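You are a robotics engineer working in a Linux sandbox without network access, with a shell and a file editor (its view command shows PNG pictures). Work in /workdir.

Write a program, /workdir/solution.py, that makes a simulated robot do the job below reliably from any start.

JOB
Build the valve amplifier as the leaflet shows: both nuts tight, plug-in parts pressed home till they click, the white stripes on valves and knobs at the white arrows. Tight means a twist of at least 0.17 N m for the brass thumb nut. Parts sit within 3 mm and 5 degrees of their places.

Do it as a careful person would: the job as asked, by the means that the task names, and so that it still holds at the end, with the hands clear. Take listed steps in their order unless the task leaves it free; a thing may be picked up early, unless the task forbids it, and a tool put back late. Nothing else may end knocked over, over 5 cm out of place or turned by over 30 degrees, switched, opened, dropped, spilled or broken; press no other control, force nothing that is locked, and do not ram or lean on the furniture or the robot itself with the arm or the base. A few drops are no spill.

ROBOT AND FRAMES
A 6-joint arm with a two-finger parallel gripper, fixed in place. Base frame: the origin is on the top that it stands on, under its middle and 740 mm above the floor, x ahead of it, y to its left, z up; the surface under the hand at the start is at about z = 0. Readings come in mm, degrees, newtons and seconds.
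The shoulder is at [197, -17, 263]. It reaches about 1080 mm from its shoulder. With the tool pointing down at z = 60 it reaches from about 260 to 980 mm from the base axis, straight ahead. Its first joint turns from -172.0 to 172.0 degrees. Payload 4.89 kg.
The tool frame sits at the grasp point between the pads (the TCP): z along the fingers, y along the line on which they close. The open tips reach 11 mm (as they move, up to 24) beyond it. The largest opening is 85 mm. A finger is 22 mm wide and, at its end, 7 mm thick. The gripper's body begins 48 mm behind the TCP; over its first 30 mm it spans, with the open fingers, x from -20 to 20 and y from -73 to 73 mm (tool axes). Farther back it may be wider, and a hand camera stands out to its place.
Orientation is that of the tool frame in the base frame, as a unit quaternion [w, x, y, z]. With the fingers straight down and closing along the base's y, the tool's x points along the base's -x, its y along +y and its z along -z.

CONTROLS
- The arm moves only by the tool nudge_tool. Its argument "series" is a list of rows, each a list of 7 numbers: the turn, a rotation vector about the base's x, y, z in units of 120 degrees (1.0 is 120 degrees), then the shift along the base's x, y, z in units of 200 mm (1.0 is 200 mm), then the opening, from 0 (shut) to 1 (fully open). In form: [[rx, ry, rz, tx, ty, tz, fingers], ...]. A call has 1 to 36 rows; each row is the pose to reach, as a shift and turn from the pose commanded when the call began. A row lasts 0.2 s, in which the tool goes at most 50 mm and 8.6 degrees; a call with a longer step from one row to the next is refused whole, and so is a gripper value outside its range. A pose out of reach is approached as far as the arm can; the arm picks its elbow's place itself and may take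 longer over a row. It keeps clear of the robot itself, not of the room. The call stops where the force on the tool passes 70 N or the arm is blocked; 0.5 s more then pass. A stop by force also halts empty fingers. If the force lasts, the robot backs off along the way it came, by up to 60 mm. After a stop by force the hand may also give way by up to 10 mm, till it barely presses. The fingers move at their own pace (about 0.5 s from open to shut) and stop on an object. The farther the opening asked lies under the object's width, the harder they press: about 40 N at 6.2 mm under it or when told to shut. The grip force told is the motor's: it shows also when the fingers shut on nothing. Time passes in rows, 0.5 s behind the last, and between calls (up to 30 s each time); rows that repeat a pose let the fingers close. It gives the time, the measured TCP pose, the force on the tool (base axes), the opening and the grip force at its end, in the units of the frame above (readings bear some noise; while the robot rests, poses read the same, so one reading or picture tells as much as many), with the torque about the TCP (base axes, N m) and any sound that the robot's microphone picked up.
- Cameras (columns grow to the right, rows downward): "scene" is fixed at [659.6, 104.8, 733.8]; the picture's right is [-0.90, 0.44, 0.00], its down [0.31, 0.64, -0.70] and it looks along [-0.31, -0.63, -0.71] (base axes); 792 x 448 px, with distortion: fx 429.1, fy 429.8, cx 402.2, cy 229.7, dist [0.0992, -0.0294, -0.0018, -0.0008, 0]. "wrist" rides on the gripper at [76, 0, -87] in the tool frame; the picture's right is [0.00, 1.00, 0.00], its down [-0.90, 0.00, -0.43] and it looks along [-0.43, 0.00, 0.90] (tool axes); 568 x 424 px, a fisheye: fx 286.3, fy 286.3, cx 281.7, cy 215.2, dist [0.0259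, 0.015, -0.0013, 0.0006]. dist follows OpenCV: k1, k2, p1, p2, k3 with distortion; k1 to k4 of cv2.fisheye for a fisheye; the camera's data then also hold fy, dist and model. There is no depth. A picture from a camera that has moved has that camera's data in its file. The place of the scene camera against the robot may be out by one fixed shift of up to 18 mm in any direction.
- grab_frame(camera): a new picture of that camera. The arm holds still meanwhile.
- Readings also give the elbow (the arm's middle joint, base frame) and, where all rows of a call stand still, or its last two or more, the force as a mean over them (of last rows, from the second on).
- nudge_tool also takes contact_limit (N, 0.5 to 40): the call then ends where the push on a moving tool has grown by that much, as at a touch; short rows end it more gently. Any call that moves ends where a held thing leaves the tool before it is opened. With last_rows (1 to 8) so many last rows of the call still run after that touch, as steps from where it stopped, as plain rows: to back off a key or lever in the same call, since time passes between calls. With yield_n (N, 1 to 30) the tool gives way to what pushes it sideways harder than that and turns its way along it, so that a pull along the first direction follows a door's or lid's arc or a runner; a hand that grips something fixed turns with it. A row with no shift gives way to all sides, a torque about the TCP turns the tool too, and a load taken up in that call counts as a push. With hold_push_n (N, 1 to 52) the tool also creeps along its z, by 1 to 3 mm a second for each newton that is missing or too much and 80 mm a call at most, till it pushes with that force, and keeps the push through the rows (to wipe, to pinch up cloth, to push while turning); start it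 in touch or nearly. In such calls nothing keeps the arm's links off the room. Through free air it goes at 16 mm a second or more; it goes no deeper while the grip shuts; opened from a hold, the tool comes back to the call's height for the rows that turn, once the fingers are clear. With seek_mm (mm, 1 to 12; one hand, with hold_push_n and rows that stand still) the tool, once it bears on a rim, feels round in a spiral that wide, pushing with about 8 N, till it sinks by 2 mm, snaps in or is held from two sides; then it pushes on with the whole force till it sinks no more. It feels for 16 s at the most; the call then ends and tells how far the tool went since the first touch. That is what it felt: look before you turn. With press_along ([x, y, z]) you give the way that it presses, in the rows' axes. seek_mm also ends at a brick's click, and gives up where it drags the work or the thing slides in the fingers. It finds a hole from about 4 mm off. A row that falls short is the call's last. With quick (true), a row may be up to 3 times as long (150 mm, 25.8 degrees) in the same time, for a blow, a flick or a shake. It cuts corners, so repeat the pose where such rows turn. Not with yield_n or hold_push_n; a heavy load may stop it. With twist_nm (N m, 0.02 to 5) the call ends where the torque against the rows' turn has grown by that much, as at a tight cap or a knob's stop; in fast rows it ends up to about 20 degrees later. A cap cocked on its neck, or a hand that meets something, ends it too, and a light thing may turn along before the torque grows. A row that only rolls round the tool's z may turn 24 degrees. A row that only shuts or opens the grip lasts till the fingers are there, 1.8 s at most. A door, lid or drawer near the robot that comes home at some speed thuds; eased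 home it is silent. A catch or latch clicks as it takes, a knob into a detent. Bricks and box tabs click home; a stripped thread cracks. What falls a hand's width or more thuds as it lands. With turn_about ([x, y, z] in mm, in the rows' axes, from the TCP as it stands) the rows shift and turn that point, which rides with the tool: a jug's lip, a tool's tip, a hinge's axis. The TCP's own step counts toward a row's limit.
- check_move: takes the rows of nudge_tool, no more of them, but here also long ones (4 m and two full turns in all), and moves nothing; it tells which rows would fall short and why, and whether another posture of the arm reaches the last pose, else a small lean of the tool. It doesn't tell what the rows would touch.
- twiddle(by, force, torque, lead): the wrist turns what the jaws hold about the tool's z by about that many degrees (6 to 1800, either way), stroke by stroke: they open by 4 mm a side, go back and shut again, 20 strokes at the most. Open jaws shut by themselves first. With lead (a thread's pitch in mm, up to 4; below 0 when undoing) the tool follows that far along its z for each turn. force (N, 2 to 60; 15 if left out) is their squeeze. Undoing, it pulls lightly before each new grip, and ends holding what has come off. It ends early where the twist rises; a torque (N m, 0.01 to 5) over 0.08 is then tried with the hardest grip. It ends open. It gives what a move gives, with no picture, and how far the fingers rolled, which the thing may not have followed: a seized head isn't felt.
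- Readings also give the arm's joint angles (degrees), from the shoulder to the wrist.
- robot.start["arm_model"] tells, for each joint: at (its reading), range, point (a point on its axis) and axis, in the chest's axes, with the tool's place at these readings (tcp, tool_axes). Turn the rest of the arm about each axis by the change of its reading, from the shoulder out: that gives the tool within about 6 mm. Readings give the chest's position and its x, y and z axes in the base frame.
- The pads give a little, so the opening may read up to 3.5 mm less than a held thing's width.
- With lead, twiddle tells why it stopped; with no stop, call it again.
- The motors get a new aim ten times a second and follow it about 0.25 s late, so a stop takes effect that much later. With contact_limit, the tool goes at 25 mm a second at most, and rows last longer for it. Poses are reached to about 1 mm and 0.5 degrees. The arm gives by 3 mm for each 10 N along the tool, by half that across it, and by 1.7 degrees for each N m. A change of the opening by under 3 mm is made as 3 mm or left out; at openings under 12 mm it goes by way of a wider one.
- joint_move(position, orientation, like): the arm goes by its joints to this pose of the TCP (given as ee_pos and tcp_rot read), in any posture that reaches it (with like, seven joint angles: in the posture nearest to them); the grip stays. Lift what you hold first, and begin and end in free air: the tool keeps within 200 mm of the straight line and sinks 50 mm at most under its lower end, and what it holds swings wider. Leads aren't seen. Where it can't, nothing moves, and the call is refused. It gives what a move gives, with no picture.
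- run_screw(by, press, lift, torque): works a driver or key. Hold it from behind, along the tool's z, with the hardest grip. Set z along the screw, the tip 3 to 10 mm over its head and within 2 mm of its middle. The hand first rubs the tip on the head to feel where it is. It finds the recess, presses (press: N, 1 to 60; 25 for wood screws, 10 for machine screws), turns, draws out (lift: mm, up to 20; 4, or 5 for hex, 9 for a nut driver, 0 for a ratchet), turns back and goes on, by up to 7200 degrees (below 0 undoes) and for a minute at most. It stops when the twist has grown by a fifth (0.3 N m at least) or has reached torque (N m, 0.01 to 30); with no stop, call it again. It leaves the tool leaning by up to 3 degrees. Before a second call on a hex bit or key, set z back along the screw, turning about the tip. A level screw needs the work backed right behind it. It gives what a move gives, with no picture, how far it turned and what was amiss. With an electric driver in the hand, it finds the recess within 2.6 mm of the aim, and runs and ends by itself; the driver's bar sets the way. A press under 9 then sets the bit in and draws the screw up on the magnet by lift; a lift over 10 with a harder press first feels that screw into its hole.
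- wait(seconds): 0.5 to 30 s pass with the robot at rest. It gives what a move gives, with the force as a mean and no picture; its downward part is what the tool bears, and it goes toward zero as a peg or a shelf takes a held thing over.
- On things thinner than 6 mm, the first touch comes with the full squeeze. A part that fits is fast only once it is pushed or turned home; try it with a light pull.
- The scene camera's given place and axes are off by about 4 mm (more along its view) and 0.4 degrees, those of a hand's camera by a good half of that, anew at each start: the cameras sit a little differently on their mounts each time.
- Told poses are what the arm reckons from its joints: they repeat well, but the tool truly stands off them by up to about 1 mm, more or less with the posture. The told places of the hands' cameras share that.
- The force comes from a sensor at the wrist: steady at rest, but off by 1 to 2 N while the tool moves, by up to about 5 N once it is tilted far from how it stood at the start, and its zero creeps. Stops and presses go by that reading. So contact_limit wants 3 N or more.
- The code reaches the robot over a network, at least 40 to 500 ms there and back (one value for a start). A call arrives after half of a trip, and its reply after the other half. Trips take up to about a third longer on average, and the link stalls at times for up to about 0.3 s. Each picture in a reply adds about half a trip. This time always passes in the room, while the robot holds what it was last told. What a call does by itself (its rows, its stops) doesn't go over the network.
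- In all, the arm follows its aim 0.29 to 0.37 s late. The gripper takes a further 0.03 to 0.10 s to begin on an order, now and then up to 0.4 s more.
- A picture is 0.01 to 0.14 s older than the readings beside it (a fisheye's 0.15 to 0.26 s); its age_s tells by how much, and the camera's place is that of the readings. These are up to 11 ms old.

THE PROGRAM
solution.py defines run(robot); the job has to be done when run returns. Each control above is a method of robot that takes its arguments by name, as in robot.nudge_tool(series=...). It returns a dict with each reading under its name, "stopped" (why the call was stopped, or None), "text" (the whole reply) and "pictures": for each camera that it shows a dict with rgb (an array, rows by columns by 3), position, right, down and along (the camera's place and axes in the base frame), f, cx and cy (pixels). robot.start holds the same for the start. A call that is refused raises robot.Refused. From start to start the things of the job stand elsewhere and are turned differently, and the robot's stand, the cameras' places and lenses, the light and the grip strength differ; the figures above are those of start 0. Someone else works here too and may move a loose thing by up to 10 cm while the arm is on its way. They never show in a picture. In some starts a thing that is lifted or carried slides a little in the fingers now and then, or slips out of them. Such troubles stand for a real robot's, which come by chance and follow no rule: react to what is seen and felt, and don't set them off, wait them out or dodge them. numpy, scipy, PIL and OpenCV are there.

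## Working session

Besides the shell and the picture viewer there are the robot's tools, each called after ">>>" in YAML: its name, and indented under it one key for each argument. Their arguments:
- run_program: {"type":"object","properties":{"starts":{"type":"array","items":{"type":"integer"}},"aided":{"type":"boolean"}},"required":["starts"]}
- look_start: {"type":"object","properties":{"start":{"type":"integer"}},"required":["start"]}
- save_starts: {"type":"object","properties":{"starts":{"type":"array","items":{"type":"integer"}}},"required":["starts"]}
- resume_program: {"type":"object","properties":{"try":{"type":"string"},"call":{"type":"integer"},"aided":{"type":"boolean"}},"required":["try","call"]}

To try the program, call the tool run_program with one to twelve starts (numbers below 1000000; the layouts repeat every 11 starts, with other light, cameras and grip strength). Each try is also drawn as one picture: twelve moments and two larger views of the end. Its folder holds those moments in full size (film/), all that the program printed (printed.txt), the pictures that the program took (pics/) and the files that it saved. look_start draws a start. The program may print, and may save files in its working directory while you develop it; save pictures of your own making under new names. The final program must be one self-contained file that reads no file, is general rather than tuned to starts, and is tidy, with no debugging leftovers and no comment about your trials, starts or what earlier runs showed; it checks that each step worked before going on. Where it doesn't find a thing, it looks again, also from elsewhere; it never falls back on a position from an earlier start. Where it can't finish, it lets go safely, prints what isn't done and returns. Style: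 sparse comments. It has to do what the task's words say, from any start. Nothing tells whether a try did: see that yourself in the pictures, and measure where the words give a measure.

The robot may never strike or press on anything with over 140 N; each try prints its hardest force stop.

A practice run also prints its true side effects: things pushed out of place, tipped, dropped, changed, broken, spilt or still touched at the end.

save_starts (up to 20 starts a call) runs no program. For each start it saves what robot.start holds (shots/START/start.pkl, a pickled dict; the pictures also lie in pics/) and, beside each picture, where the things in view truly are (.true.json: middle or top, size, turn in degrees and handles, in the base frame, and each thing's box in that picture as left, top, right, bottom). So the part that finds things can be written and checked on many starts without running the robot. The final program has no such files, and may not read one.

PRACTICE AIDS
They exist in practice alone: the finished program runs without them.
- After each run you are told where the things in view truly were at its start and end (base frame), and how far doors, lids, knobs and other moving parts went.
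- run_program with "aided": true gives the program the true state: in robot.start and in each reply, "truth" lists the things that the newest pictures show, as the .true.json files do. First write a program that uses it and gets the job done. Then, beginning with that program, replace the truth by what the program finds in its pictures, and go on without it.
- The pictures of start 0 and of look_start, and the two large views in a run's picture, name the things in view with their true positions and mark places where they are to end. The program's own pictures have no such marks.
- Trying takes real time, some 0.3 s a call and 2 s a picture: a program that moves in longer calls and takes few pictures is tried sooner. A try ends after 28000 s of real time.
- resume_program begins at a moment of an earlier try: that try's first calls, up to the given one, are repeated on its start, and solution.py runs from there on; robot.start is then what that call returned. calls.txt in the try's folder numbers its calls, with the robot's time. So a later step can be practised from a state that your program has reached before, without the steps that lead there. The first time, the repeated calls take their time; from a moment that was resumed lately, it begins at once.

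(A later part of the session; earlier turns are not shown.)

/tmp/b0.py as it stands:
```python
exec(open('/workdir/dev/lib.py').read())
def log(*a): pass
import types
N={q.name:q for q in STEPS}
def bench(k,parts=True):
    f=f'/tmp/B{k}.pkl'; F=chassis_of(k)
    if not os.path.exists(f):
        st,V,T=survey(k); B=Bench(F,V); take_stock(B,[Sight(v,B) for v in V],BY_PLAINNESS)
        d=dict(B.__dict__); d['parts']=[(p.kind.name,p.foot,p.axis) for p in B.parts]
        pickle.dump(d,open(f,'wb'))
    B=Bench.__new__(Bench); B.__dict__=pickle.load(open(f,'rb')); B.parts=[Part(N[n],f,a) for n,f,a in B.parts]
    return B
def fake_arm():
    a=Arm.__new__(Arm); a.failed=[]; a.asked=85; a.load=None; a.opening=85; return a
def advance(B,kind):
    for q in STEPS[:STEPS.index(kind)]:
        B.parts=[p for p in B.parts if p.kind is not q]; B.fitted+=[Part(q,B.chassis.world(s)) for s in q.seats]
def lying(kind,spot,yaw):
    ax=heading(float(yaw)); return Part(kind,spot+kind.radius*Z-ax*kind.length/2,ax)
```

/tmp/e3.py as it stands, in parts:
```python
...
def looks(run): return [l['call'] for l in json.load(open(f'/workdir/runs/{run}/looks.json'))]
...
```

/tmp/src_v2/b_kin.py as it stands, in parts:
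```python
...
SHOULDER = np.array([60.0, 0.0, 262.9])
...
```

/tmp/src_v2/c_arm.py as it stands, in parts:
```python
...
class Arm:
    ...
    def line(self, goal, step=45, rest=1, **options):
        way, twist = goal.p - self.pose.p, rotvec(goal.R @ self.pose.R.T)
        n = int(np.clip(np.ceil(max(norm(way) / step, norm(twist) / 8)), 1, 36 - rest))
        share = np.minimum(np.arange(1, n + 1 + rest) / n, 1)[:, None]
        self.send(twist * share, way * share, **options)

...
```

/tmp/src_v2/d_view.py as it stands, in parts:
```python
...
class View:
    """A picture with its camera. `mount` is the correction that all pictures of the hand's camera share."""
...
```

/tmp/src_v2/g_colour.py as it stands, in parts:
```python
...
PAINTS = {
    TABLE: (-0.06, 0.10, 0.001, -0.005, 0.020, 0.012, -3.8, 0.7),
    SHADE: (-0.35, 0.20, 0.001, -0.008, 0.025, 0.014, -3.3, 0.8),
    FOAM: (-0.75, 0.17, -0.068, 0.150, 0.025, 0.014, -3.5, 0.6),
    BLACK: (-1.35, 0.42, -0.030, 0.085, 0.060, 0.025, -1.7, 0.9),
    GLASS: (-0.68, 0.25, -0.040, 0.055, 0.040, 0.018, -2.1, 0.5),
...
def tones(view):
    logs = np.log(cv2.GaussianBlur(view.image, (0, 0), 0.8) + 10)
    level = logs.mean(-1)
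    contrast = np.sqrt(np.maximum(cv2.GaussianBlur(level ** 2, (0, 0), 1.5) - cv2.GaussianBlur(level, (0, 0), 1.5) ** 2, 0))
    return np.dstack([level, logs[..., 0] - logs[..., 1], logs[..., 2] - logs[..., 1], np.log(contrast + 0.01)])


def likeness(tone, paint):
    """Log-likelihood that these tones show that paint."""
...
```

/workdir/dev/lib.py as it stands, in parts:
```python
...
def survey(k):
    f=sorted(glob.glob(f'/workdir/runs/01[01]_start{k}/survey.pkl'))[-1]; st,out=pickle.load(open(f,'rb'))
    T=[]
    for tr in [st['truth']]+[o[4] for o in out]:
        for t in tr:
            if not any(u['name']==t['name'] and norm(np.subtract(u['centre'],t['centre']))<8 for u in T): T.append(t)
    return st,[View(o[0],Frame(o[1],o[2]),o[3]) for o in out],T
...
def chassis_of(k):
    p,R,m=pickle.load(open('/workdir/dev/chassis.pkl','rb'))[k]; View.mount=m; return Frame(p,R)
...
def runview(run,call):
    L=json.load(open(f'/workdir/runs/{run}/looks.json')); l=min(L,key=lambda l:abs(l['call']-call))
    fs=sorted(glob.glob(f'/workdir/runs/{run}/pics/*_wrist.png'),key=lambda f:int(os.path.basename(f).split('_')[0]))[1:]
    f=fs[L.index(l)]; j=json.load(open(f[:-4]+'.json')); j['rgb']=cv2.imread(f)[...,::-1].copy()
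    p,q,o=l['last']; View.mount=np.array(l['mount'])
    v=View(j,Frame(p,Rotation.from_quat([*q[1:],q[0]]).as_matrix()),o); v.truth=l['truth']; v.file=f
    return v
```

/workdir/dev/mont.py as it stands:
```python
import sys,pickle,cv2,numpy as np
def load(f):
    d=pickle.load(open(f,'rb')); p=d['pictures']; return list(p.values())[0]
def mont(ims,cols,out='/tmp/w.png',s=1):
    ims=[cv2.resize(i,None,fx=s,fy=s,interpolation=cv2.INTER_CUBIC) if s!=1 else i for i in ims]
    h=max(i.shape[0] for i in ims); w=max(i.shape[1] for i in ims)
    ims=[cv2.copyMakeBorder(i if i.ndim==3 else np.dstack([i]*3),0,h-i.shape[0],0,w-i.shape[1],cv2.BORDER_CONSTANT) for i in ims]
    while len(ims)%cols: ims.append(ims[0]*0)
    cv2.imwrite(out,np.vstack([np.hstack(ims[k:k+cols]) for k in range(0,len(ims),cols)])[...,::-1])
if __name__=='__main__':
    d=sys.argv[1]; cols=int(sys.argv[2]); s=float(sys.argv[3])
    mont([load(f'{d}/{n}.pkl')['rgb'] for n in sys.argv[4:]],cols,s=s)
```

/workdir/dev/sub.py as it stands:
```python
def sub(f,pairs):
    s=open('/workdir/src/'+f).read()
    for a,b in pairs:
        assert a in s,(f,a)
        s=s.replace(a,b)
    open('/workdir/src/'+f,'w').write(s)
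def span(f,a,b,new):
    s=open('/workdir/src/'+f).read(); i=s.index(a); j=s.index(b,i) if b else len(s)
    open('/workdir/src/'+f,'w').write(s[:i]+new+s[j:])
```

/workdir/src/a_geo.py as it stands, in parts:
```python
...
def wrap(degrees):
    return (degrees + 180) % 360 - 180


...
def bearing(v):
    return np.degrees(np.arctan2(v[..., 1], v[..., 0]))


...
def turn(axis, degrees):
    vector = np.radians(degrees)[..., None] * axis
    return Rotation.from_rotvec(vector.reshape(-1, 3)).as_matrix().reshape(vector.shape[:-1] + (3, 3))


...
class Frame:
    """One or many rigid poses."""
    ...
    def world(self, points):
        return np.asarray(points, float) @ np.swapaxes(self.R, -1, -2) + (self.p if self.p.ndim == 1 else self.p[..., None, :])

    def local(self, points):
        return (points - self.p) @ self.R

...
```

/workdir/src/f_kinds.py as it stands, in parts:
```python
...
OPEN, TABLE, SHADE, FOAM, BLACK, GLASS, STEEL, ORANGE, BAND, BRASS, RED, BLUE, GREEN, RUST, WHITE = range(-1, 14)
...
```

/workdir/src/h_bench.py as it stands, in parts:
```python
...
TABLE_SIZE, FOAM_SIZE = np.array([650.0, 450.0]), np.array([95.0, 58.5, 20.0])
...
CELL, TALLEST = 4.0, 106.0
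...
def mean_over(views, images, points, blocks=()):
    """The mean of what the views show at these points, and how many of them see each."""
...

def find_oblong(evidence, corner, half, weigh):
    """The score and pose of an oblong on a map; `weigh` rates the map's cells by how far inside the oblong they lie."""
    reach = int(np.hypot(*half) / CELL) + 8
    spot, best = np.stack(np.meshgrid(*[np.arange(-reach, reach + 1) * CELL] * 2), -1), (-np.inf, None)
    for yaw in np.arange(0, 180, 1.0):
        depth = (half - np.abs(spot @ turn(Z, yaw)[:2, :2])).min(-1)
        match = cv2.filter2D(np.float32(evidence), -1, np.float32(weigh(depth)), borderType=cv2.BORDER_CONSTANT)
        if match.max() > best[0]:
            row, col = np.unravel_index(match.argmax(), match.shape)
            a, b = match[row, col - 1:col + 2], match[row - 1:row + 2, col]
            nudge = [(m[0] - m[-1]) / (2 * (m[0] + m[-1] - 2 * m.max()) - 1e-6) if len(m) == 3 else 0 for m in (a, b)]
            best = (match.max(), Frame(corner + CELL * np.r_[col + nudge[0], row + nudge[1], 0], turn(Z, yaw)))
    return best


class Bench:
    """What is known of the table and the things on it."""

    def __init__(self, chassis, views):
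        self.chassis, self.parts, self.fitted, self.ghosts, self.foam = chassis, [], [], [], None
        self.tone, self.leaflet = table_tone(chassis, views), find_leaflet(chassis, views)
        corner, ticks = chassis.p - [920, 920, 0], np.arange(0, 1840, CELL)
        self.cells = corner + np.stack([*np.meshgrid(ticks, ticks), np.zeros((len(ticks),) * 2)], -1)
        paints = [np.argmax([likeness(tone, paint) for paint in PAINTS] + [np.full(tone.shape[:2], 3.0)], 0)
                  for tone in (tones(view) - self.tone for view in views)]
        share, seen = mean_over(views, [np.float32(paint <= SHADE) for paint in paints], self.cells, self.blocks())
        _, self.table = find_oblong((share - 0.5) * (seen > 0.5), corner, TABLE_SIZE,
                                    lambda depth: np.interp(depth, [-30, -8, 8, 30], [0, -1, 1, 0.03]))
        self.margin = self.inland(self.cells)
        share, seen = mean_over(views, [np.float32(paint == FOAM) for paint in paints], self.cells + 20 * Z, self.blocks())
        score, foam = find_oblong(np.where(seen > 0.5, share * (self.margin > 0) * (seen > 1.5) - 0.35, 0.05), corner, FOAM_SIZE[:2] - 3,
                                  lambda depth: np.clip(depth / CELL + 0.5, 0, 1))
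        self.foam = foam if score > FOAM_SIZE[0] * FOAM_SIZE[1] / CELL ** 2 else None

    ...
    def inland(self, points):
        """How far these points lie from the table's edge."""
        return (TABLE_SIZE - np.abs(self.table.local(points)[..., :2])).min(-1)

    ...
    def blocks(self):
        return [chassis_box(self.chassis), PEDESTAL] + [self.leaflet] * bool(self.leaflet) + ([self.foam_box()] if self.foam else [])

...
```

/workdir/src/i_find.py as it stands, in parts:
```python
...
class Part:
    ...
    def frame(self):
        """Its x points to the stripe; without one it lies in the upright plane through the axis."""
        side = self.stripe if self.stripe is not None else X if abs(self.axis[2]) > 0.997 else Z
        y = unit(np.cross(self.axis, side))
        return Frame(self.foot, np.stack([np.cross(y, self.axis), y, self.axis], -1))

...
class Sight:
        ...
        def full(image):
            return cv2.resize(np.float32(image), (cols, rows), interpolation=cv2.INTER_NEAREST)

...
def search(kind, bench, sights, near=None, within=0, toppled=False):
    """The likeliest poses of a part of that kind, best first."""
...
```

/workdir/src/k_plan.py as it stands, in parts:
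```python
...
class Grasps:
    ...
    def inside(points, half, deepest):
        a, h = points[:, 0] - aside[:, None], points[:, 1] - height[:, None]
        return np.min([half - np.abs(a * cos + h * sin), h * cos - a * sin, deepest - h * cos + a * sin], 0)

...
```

```bash
cd /workdir && grep "stock\|hunt\|look failed" runs/020_start16/log.txt | head -8 | cut -c1-900; grep "stock\|hunt\|look failed" runs/019_start16/log.txt | head -5 | cut -c1-900; cat > /tmp/v.py <<'EOF'
exec(open('/workdir/dev/lib.py').read())
fs=sorted(glob.glob('/workdir/runs/020_start16/pics/*_wrist.png'),key=lambda f:int(os.path.basename(f).split('_')[0]))[1:16]
ims=[cv2.imread(f) for f in fs[1:13]]
cv2.imwrite('/tmp/w.png',np.vstack([np.hstack(ims[i:i+3]) for i in range(0,12,3)]))
EOF
python3 /tmp/v.py
```

```text
44s #30 stock 0 9 <ring  [ 115.8 -907.1   14. ] s5.7 T[ 1.2 -0.9  0. ]> <ring  [ 225.6 -979.6   14. ] s5.7 T[ 1.4 -0.4  0. ]> <capac [ 213.9 -817.4   22.5] s4.9 T[ 1.1 -0.6  0.5]> <capac [ 467.6 -616.6   22.5] s4.8 T[ 1.4 -0.4  0.5]> <thumb [ 445.1 -796.4    7. ] s6.0 T[0.9 0.4 0. ]> <thumb [ 302.3 -963.3    7. ] s5.7 T[1.7 0.3 0. ]> <dampe [ 377.2 -792.9    6. ] s6.1 T[ 0.8 -0.1  0. ]> <clamp [ 303.5 -787.2    5.5] s4.9 T[1.5 0.2 0.5]> <clamp [ 222.  -884.4    5.5] s4.7 T[1.  0.4 0.5]>
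44s #30 stock 1 9 <ring  [ 115.8 -907.1   14. ] s5.7 T[ 1.2 -0.9  0. ]> <ring  [ 225.6 -979.6   14. ] s5.7 T[ 1.4 -0.4  0. ]> <capac [ 213.9 -817.4   22.5] s4.9 T[ 1.1 -0.6  0.5]> <capac [ 467.6 -616.6   22.5] s4.8 T[ 1.4 -0.4  0.5]> <thumb [ 445.1 -796.4    7. ] s6.0 T[0.9 0.4 0. ]> <thumb [ 302.3 -963.3    7. ] s5.7 T[1.7 0.3 0. ]> <dampe [ 377.2 -792.9    6. ] s6.1 T[ 0.8 -0.1  0. ]> <clamp [ 303.5 -787.2    5.5] s4.9 T[1.5 0.2 0.5]> <clamp [ 222.  -884.4    5.5] s4.7 T[1.  0.4 0.5]>
101s #44 stock 2 10 <ring  [ 115.8 -907.1   14. ] s5.7 T[ 1.2 -0.9  0. ]> <ring  [ 225.6 -979.6   14. ] s5.7 T[ 1.4 -0.4  0. ]> <capac [ 213.9 -817.4   22.5] s4.9 T[ 1.1 -0.6  0.5]> <capac [ 467.6 -616.6   22.5] s4.8 T[ 1.4 -0.4  0.5]> <thumb [ 445.1 -796.4    7. ] s6.0 T[0.9 0.4 0. ]> <thumb [ 302.3 -963.3    7. ] s5.7 T[1.7 0.3 0. ]> <dampe [ 377.2 -792.9    6. ] s6.1 T[ 0.8 -0.1  0. ]> <clamp [ 303.5 -787.2    5.5] s4.9 T[1.5 0.2 0.5]> <clamp [ 222.  -884.4    5.5] s4.7 T[1.  0.4 0.5]> <fuse  [  92.9 -899.7    7.8] s2.8 ax[ 0.64 -0.72  0.26]>
136s #58 stock 3 10 <ring  [ 115.8 -907.1   14. ] s5.7 T[ 1.2 -0.9  0. ]> <ring  [ 225.6 -979.6   14. ] s5.7 T[ 1.4 -0.4  0. ]> <capac [ 213.9 -817.4   22.5] s4.9 T[ 1.1 -0.6  0.5]> <capac [ 467.6 -616.6   22.5] s4.8 T[ 1.4 -0.4  0.5]> <thumb [ 445.1 -796.4    7. ] s6.0 T[0.9 0.4 0. ]> <thumb [ 302.3 -963.3    7. ] s5.7 T[1.7 0.3 0. ]> <dampe [ 377.2 -792.9    6. ] s6.1 T[ 0.8 -0.1  0. ]> <clamp [ 303.5 -787.2    5.5] s4.9 T[1.5 0.2 0.5]> <clamp [ 222.  -884.4    5.5] s4.7 T[1.  0.4 0.5]> <fuse  [  92.9 -899.7    7.8] s2.8 ax[ 0.64 -0.72  0.26]>
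221s #95 stock 0 10 <ring  [ 115.8 -907.1   14. ] s5.7 T[ 1.2 -0.9  0. ]> <ring  [ 225.6 -979.6   14. ] s5.7 T[ 1.4 -0.4  0. ]> <capac [ 213.9 -817.4   22.5] s4.9 T[ 1.1 -0.6  0.5]> <capac [ 467.6 -616.6   22.5] s4.8 T[ 1.4 -0.4  0.5]> <thumb [ 445.1 -796.4    7. ] s6.0 T[0.9 0.4 0. ]> <thumb [ 302.3 -963.3    7. ] s5.7 T[1.7 0.3 0. ]> <dampe [ 377.2 -792.9    6. ] s6.1 T[ 0.8 -0.1  0. ]> <clamp [ 303.5 -787.2    5.5] s4.9 T[1.5 0.2 0.5]> <clamp [ 222.  -884.4    5.5] s4.7 T[1.  0.4 0.5]> <fuse  [  92.9 -899.7    7.8] s2.8 ax[ 0.64 -0.72  0.26]>
221s #95 stock 1 10 <ring  [ 115.8 -907.1   14. ] s5.7 T[ 1.2 -0.9  0. ]> <ring  [ 225.6 -979.6   14. ] s5.7 T[ 1.4 -0.4  0. ]> <capac [ 213.9 -817.4   22.5] s4.9 T[ 1.1 -0.6  0.5]> <capac [ 467.6 -616.6   22.5] s4.8 T[ 1.4 -0.4  0.5]> <thumb [ 445.1 -796.4    7. ] s6.0 T[0.9 0.4 0. ]> <thumb [ 302.3 -963.3    7. ] s5.7 T[1.7 0.3 0. ]> <dampe [ 377.2 -792.9    6. ] s6.1 T[ 0.8 -0.1  0. ]> <clamp [ 303.5 -787.2    5.5] s4.9 T[1.5 0.2 0.5]> <clamp [ 222.  -884.4    5.5] s4.7 T[1.  0.4 0.5]> <fuse  [  92.9 -899.7    7.8] s2.8 ax[ 0.64 -0.72  0.26]>
251s #109 stock 2 10 <ring  [ 115.8 -907.1   14. ] s5.7 T[ 1.2 -0.9  0. ]> <ring  [ 225.6 -979.6   14. ] s5.7 T[ 1.4 -0.4  0. ]> <capac [ 213.9 -817.4   22.5] s4.9 T[ 1.1 -0.6  0.5]> <capac [ 467.6 -616.6   22.5] s4.8 T[ 1.4 -0.4  0.5]> <thumb [ 445.1 -796.4    7. ] s6.0 T[0.9 0.4 0. ]> <thumb [ 302.3 -963.3    7. ] s5.7 T[1.7 0.3 0. ]> <dampe [ 377.2 -792.9    6. ] s6.1 T[ 0.8 -0.1  0. ]> <clamp [ 303.5 -787.2    5.5] s4.9 T[1.5 0.2 0.5]> <clamp [ 222.  -884.4    5.5] s4.7 T[1.  0.4 0.5]> <fuse  [  92.9 -899.7    7.8] s2.8 ax[ 0.64 -0.72  0.26]>
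279s #123 stock 3 10 <ring  [ 115.8 -907.1   14. ] s5.7 T[ 1.2 -0.9  0. ]> <ring  [ 225.6 -979.6   14. ] s5.7 T[ 1.4 -0.4  0. ]> <capac [ 213.9 -817.4   22.5] s4.9 T[ 1.1 -0.6  0.5]> <capac [ 467.6 -616.6   22.5] s4.8 T[ 1.4 -0.4  0.5]> <thumb [ 445.1 -796.4    7. ] s6.0 T[0.9 0.4 0. ]> <thumb [ 302.3 -963.3    7. ] s5.7 T[1.7 0.3 0. ]> <dampe [ 377.2 -792.9    6. ] s6.1 T[ 0.8 -0.1  0. ]> <clamp [ 303.5 -787.2    5.5] s4.9 T[1.5 0.2 0.5]> <clamp [ 222.  -884.4    5.5] s4.7 T[1.  0.4 0.5]> <fuse  [  92.9 -899.7    7.8] s2.8 ax[ 0.64 -0.72  0.26]>
44s #30 stock 0 18 <ring  [ 116.4 -907.1   14. ] s5.7 T[ 0.6 -0.9  0. ]> <ring  [ 225.6 -979.3   14. ] s5.6 T[ 1.4 -0.7  0. ]> <capac [ 213.9 -817.2   22.5] s5.0 T[ 1.1 -0.8  0.5]> <capac [ 467.5 -616.5   22.5] s4.9 T[ 1.5 -0.5  0.5]> <fuse  [ 441.3 -257.1   13.9] s5.5> <thumb [ 445.2 -796.2    7. ] s6.2 T[0.8 0.2 0. ]> <thumb [ 302.3 -962.9    7. ] s6.0 T[ 1.7 -0.1  0. ]> <dampe [ 126.9 -290.4    6. ] s6.4 T[ 1.1 -0.6  0. ]> <dampe [ 377.4 -792.8    6. ] s6.1 T[ 0.6 -0.2  0. ]> <recti [282.4 -76.3  16.2] s4.7 ax[-0.91 -0.41  0.01]> <power [ 236.2 -334.6   52.2] s4.0 T[ 0.8 -0.4 -0.1] y0> <power [ 235.4 -264.7   52.2] s3.9 T[ 1.6 -0.3 -0.1] y0> <knob [ 473.8 -354.3    9. ] s6.8 T[1.2 0.3 0. ] y-48> <knob [ 538.1 -197.8    9. ] s6.6> <clamp [ 303.4 -787.     5.5] s5.0 T[1.6 0.  0.5]> <clamp [ 222.  -884.1    5.5] s4.6 T[1.  0.1 0.5]> <drive [ 304.  -334.6   41.5] s4.5 T[ 1.  -0.4  0.5]> <
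492s #182 hunt [ 255.2 -443.8  124.3] <thumb [ 302.3 -962.9    7. ] s6.0 T[ 1.7 -0.1  0. ]>
```

View /tmp/w.png

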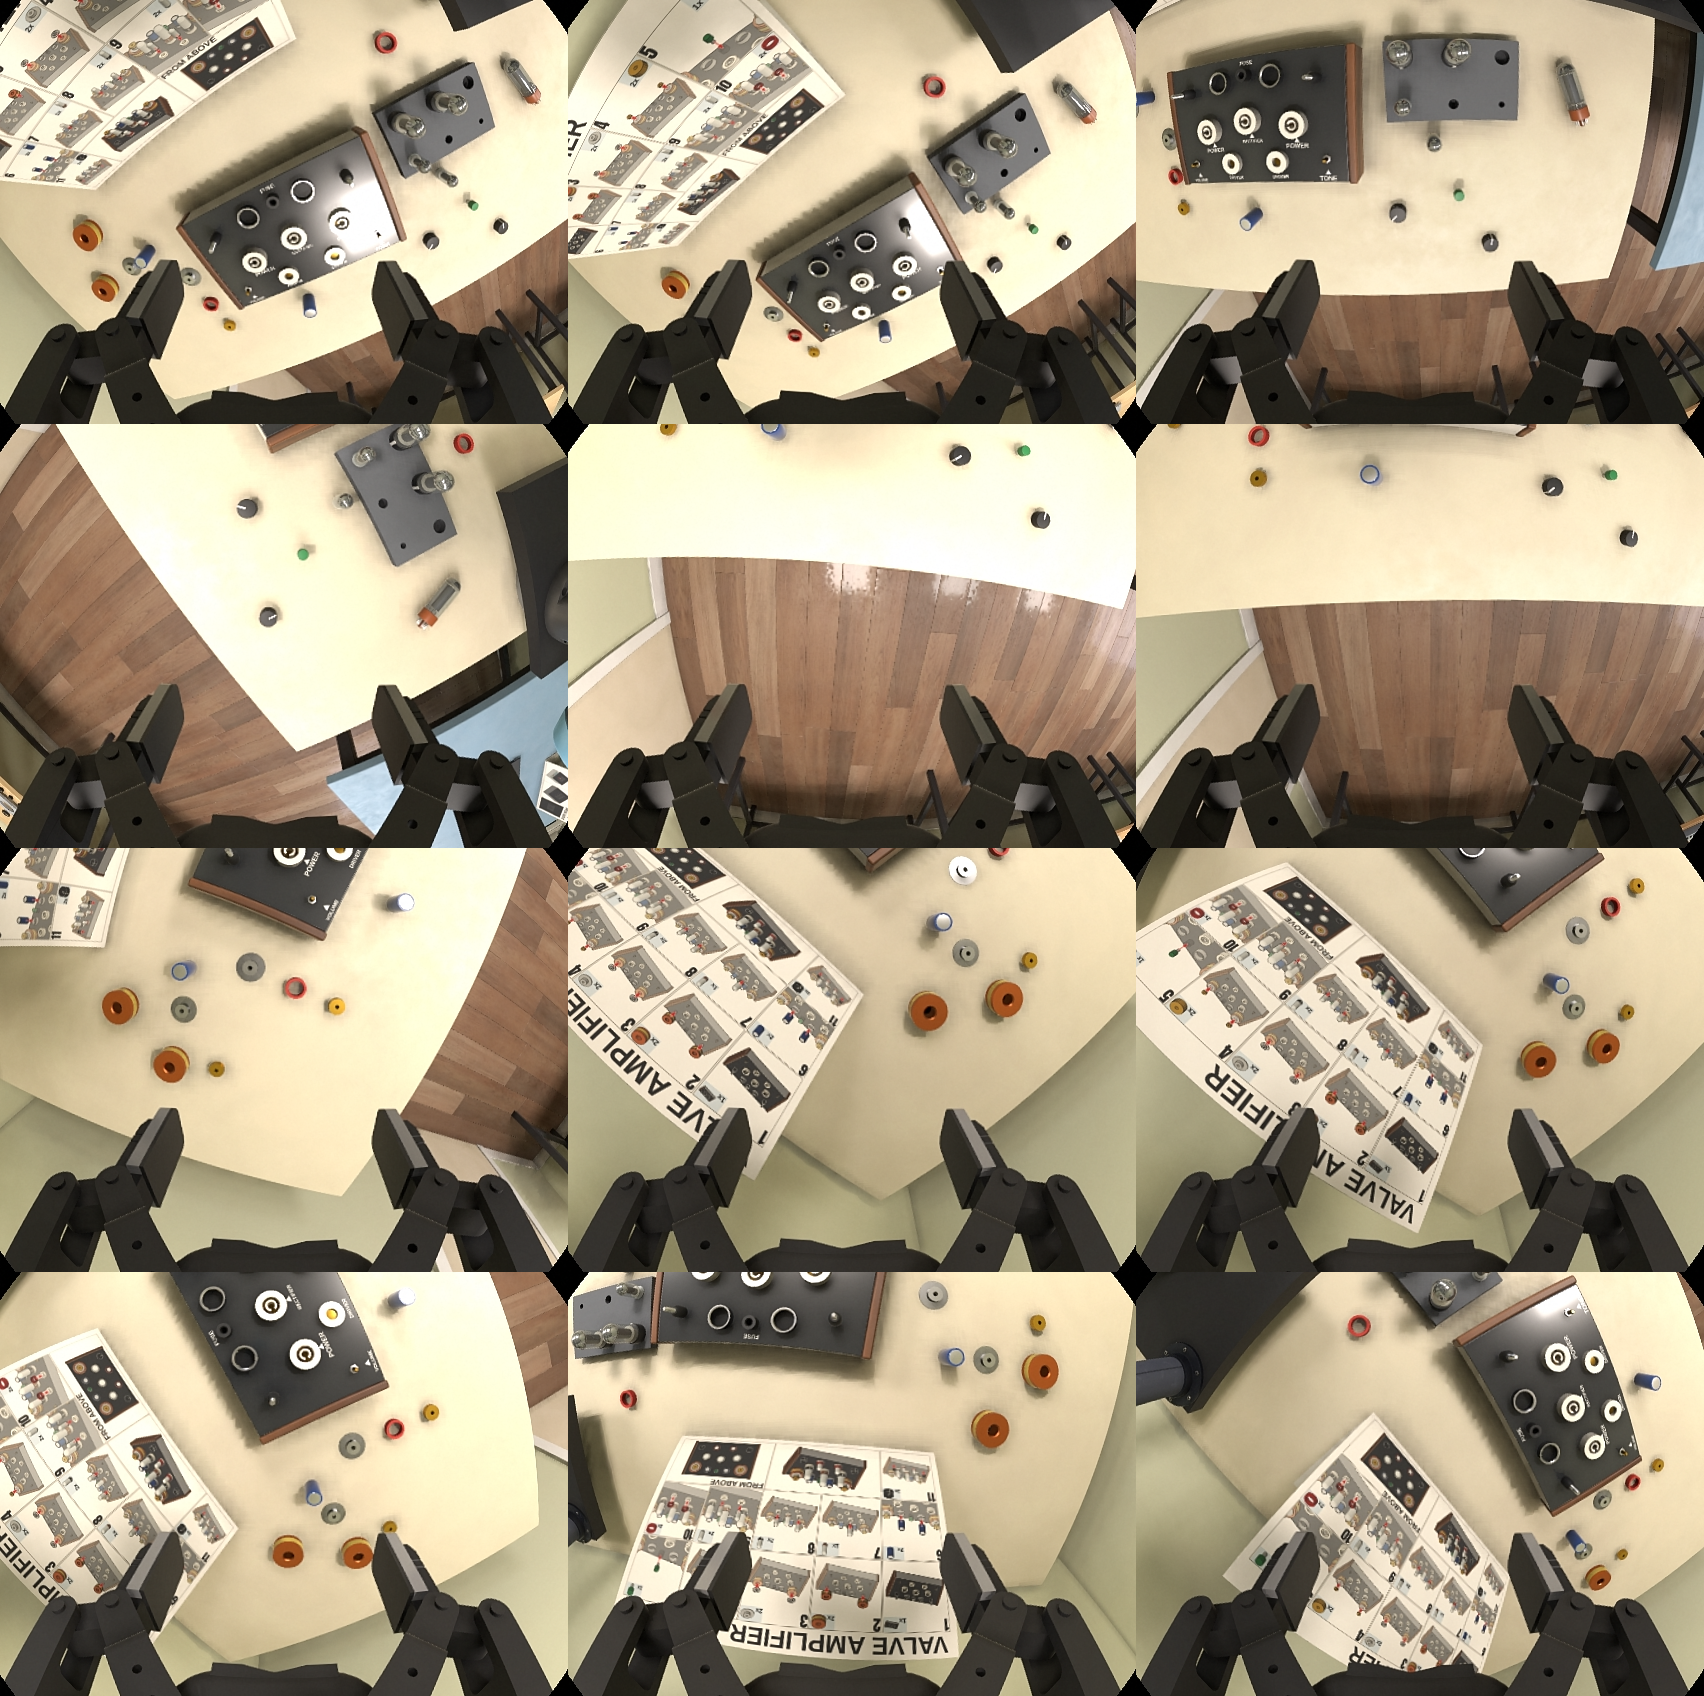

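```bash
cd /workdir && cat >> dev/lib.py <<'EOF'
def runsurvey(run,n=14):
    L=json.load(open(f'/workdir/runs/{run}/looks.json'))
    V=[runview(run,l['call']) for l in L[1:1+n]]; View.mount=np.array(L[n+1]['mount'])
    f=f'/workdir/runs/{run}/log.txt'; f=f if os.path.exists(f) else f'/workdir/runs/{run}/printed.txt'
    import re; line=[l for l in open(f) if re.search(r'#\d+ chassis \[',l)][0]; x=[float(t) for t in re.findall(r'-?\d+\.\d*',line.split('chassis')[1])]
    return Frame([x[0],x[1],0],turn(Z,x[3])),V
EOF
cat > /tmp/t0.py <<'EOF'
exec(open('/workdir/dev/lib.py').read())
def log(*a): pass
out=[]
for run in sys.argv[1:]:
    F,V=runsurvey(run); B=Bench(F,V)
    print(run,B.table.p,bearing(B.table.R[:,0]),'chassis in table',B.table.local(F.p),'shoulder',B.table.local(SHOULDER),'foam',B.foam and B.foam.p,'leaflet',B.leaflet and B.table.local(B.leaflet.frame.world(B.leaflet.middle*[0,1,0])),B.tone)
    paints=[np.argmax([likeness(t,p) for p in PAINTS]+[np.full(t.shape[:2],3.0)],0) for t in (tones(v)-B.tone for v in V)]
    share,seen=mean_over(V,[np.float32(p<=SHADE) for p in paints],B.cells,B.blocks())
    rgb=np.dstack([mean_over(V,[v.image[...,c] for v in V],B.cells,B.blocks())[0] for c in (2,1,0)])
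    a=np.dstack([share*255]*3); a[seen<0.5]=(90,0,0); 
    for im in (a,rgb): im[np.abs(B.margin)<3]=(0,0,255)
    out.append(np.hstack([a,rgb]))
cv2.imwrite('/tmp/w.png',np.vstack(out))
EOF
python3 /tmp/t0.py 020_start16 019_start16 019_start24
```

```text
020_start16 [  483.26 -1320.75     0.  ] 126.0 chassis in table [ 731.09 -301.06    0.  ] shoulder [1317.3  -433.89  262.9 ] foam None leaflet [816.99 -76.85   0.  ] [ 5.49  0.04 -0.16  0.  ]
019_start16 [ 193.86 -553.15    0.  ] 89.00000000000001 chassis in table [   2.59 -103.23    0.  ] shoulder [550.73 143.49 262.9 ] foam [ 270.74 -265.22    0.  ] leaflet [-63.73 127.52   0.  ] [ 5.49  0.05 -0.16  0.  ]
019_start24 [557.27 205.22   0.  ] 0.0 chassis in table [ -8.43 109.54   0.  ] shoulder [-497.27 -205.22  262.9 ] foam [266.39 304.54   0.  ] leaflet [-117.16 -141.04    0.  ] [ 5.28  0.03 -0.08  0.  ][ WARN:0@69.382] global loadsave.cpp:1063 imwrite_ Unsupported depth image for selected encoder is fallbacked to CV_8U.
```

View /tmp/w.png

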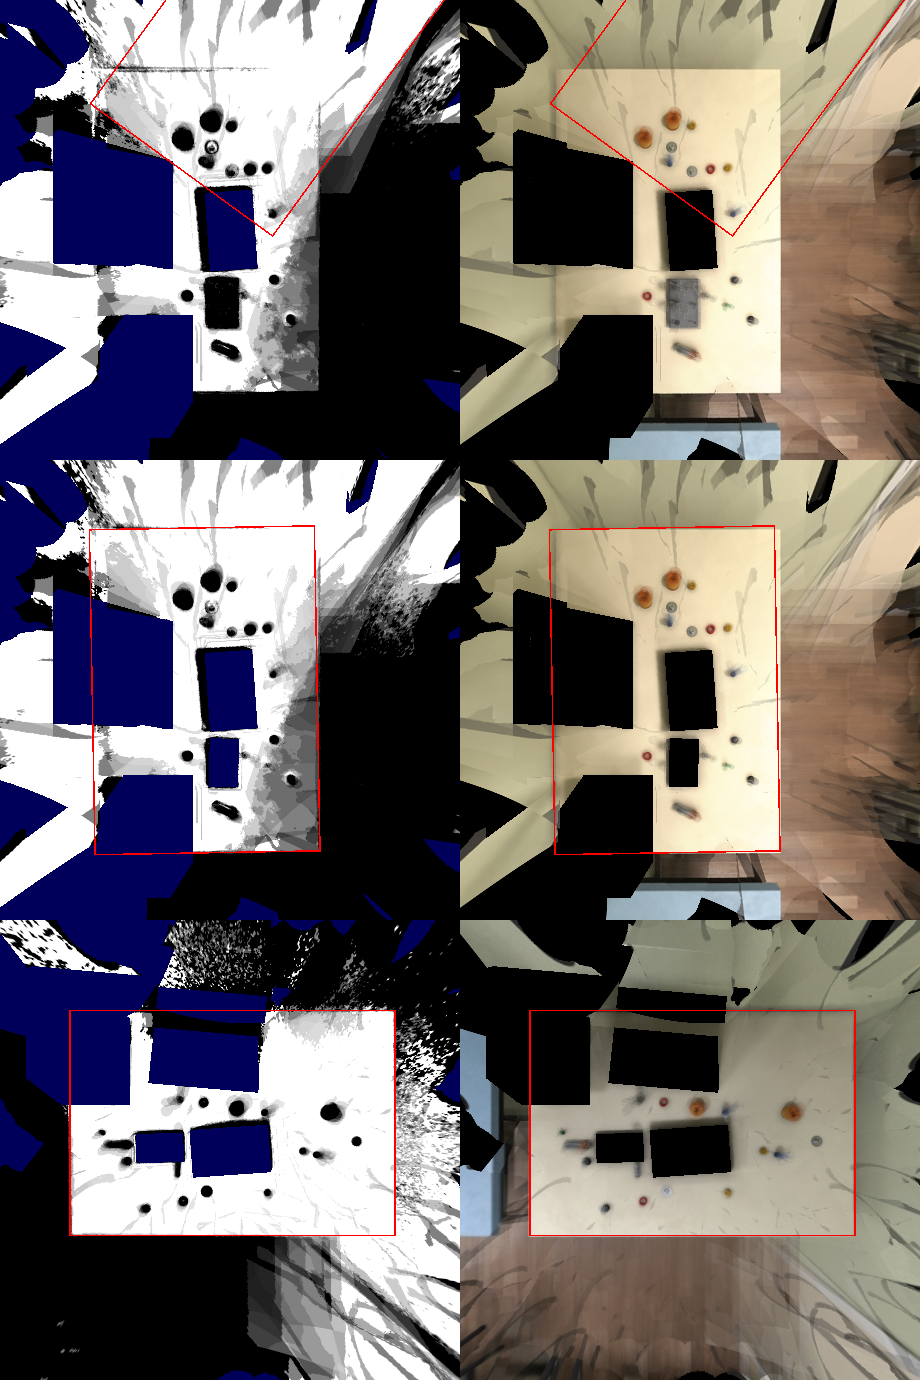

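```bash
cd /workdir && cat > /tmp/t1.py <<'EOF'
exec(open('/tmp/b0.py').read())
for k in range(11):
    B=bench(k); T=B.table
    L=np.array([T.local(p.middle) for p in B.parts])
    print(k,'yaw',round(bearing(T.R[:,0])),'chassis',T.local(B.chassis.p)[:2].round(),round(wrap(bearing(B.chassis.R[:,0])-bearing(T.R[:,0]))),'shoulder',T.local(SHOULDER)[:2].round(),'leaf',T.local(B.leaflet.frame.world(B.leaflet.middle*[0,1,0]))[:2].round(),round(wrap(bearing(B.leaflet.frame.R[:,0])-bearing(T.R[:,0]))),'parts',L.min(0)[:2].round(),L.max(0)[:2].round(), B.tone)
EOF
python3 /tmp/t1.py
```

```text
0 yaw 90 chassis [ -68. -218.] 93 shoulder [559.  94.] leaf [-57. 176.] -99 parts [-406. -339.] [415. 103.] [ 5.28  0.08 -0.17  0.  ]
1 yaw 90 chassis [  5. -80.] 0 shoulder [556. 143.] leaf [114. 153.] -77 parts [-357. -359.] [461.  72.] [ 5.43  0.03 -0.14  0.  ]
2 yaw 0 chassis [ -6. 110.] 176 shoulder [-494. -205.] leaf [-114. -140.] 95 parts [-518.  -89.] [496. 337.] [ 5.23  0.08 -0.2   0.  ]
3 yaw 90 chassis [  65. -199.] -94 shoulder [502.  43.] leaf [-20. 154.] -104 parts [-488. -353.] [465. 126.] [ 5.4   0.05 -0.17  0.  ]
4 yaw 90 chassis [  23. -246.] 108 shoulder [557.  44.] leaf [ 80. 165.] -108 parts [-384. -299.] [478.  64.] [ 5.34  0.04 -0.12  0.  ]
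5 yaw 90 chassis [  0. -92.] -4 shoulder [554. 146.] leaf [-59. 141.] -90 parts [-427. -334.] [476.  89.] [ 5.32  0.07 -0.18  0.  ]
6 yaw 90 chassis [ -0. -87.] 1 shoulder [558.  96.] leaf [-35. 165.] -84 parts [-390. -345.] [439.  56.] [ 5.36  0.04 -0.12  0.  ]
7 yaw 45 chassis [  52. -189.] 79 shoulder [-448.  110.] leaf [-34. 160.] -75 parts [-362. -384.] [431.  93.] [ 5.09  0.09 -0.18  0.  ]
8 yaw 90 chassis [ -18. -207.] 86 shoulder [506. 145.] leaf [-116.  141.] -93 parts [-468. -319.] [459. 134.] [ 5.1   0.02 -0.08  0.  ]
9 yaw 90 chassis [  57. -220.] -85 shoulder [557. 144.] leaf [ 24. 154.] -86 parts [-350. -302.] [501.  40.] [ 5.22  0.04 -0.16  0.  ]
10 yaw 90 chassis [ 30. -78.] 94 shoulder [552. 147.] leaf [ 19. 183.] -82 parts [-417. -325.] [448. 104.] [ 5.39  0.   -0.12  0.  ]
```

```bash
cd /workdir && cat > /tmp/e.py <<'EOF'
exec(open('/workdir/dev/sub.py').read())
span('h_bench.py','def find_oblong(','class Bench:','''def find_oblong(evidence, cells, half, weigh, holding=()):
    """The score and pose of an oblong on a map; `weigh` rates cells by how far inside it they lie. It holds some points well inside."""
    reach = int(np.hypot(*half) / CELL) + 8
    spot, best = np.stack(np.meshgrid(*[np.arange(-reach, reach + 1) * CELL] * 2), -1), (-np.inf, None)
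    for yaw in np.arange(0, 180, 1.0):
        axes = turn(Z, yaw)[:2, :2]
        match = cv2.filter2D(np.float32(evidence), -1, np.float32(weigh((half - np.abs(spot @ axes)).min(-1))), borderType=cv2.BORDER_CONSTANT)
        for point in holding:
            match[(np.abs((cells - point)[..., :2] @ axes) > half - 60).any(-1)] = -1e6
        if match.max() > best[0]:
            row, col = np.unravel_index(match.argmax(), match.shape)
            a, b = match[row, col - 1:col + 2], match[row - 1:row + 2, col]
            nudge = [(m[0] - m[-1]) / (2 * (m[0] + m[-1] - 2 * m.max()) - 1e-6) if len(m) == 3 else 0 for m in (a, b)]
            best = (match.max(), Frame(cells[row, col] + CELL * np.r_[nudge, 0], turn(Z, yaw)))
    return best


def relief(views, cells, blocks):
    """How much brighter than its surroundings each cell is in all the views."""
    total = count = 0
    for view in views:
        level, seen = mean_over([view], [np.log(view.smooth.mean(-1) + 10)], cells, blocks)
        seen = cv2.erode(np.float32(seen > 0.99), np.ones((9, 9)))
        total, count = total + seen * np.clip((level - cv2.blur(level, (7, 7))) / 0.03, -1, 1), count + seen
    return total / (count + 1)


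''')
span('h_bench.py',"        corner, ticks = chassis.p - [920, 920, 0]","        self.foam = foam if",'''        ticks = np.arange(-920, 920, CELL)
        self.cells = chassis.p + np.stack([*np.meshgrid(ticks, ticks), np.zeros((len(ticks),) * 2)], -1)
        paints = [np.argmax([likeness(tone, paint) for paint in PAINTS] + [np.full(tone.shape[:2], 3.0)], 0)
                  for tone in (tones(view) - self.tone for view in views)]
        share, seen = mean_over(views, [np.float32(paint <= SHADE) for paint in paints], self.cells, self.blocks())
        _, self.table = find_oblong((share - 0.5) * (seen > 0.5) + 4 * relief(views, self.cells, self.blocks()), self.cells, TABLE_SIZE,
                                    lambda depth: np.interp(depth, [-30, -5, 5, 30], [0, -1, 1, 0.03]), (SHOULDER, chassis.p))
        self.margin = self.inland(self.cells)
        share, seen = mean_over(views, [np.float32(paint == FOAM) for paint in paints], self.cells + 20 * Z, self.blocks())
        score, foam = find_oblong(np.where(seen > 0.5, share * (self.margin > 0) * (seen > 1.5) - 0.35, 0.05), self.cells, FOAM_SIZE[:2] - 3,
                                  lambda depth: np.clip(depth / CELL + 0.5, 0, 1))
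''')
EOF
python3 /tmp/e.py; cat > /tmp/t0.py <<'EOF'
exec(open('/workdir/dev/lib.py').read())
def log(*a): pass
out=[]
for run in sys.argv[2:]:
    if run.isdigit(): F=chassis_of(int(run)); V=survey(int(run))[1]
    else: F,V=runsurvey(run)
    t=time.process_time(); B=Bench(F,V); t=time.process_time()-t
    print(run,round(bearing(B.table.R[:,0])),'chassis',B.table.local(F.p)[:2].round(),'shoulder',B.table.local(SHOULDER)[:2].round(),'foam',B.foam and B.foam.p.round(),B.tone,round(t),flush=True)
    a=np.dstack([128+127*relief(V,B.cells,B.blocks())]*3); a[np.abs(B.margin+12)<2]=(0,0,255)
    out.append(a.astype(np.uint8))
while len(out)%4: out.append(out[0]*0)
cv2.imwrite(sys.argv[1],np.vstack([np.hstack(out[i:i+4]) for i in range(0,len(out),4)]))
EOF
(python3 /tmp/t0.py /tmp/w.png 020_start16 019_start16 019_start24 019_start19 019_start18 017_start3 017_start6 017_start13 > /tmp/o1.txt 2>&1 & python3 /tmp/t0.py /tmp/w2.png 0 1 4 5 7 8 9 10 > /tmp/o2.txt 2>&1; wait); cat /tmp/o1.txt /tmp/o2.txt
```

```text
020_start16 90 chassis [ -4. -89.] shoulder [549. 148.] foam [ 270. -265.    0.] [ 5.49  0.04 -0.16  0.  ] 20
019_start16 90 chassis [ -4. -89.] shoulder [549. 148.] foam [ 271. -265.    0.] [ 5.49  0.05 -0.16  0.  ] 19
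019_start24 0 chassis [ -3. 105.] shoulder [-492. -210.] foam [266. 305.   0.] [ 5.28  0.03 -0.08  0.  ] 17
019_start19 90 chassis [ -26. -201.] shoulder [498. 151.] foam [ 220. -207.    0.] [ 5.33  0.08 -0.19  0.  ] 17
019_start18 45 chassis [  42. -183.] shoulder [-458.  116.] foam [710. 399.   0.] [ 5.24  0.   -0.09  0.  ] 16
017_start3 90 chassis [  61. -192.] shoulder [498.  50.] foam [ 176. -214.    0.] [ 5.39  0.05 -0.17  0.  ] 17
017_start6 90 chassis [ -8. -81.] shoulder [550. 102.] foam [ 190. -277.    0.] [ 5.37  0.04 -0.12  0.  ] 17
017_start13 0 chassis [ -3. 104.] shoulder [-491. -212.] foam [266. 307.   0.] [ 5.09  0.01 -0.15  0.  ] 18
0 90 chassis [ -77. -212.] shoulder [551. 100.] foam [ 223. -267.    0.] [ 5.28  0.08 -0.17  0.  ] 18
1 90 chassis [ -1. -74.] shoulder [550. 149.] foam [ 274. -259.    0.] [ 5.43  0.03 -0.14  0.  ] 19
4 90 chassis [  15. -240.] shoulder [549.  50.] foam [ 174. -265.    0.] [ 5.34  0.04 -0.12  0.  ] 17
5 90 chassis [ -3. -87.] shoulder [551. 150.] foam [ 272. -266.    0.] [ 5.32  0.07 -0.18  0.  ] 18
7 45 chassis [  44. -184.] shoulder [-457.  114.] foam [709. 400.   0.] [ 5.09  0.09 -0.18  0.  ] 18
8 90 chassis [ -24. -202.] shoulder [500. 149.] foam [ 216. -206.    0.] [ 5.1   0.02 -0.08  0.  ] 17
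9 90 chassis [  52. -215.] shoulder [552. 149.] foam [ 299. -272.    0.] [ 5.22  0.04 -0.16  0.  ] 18
10 90 chassis [ 27. -75.] shoulder [549. 150.] foam [ 272. -266.    0.] [ 5.39  0.   -0.12  0.  ] 17
```

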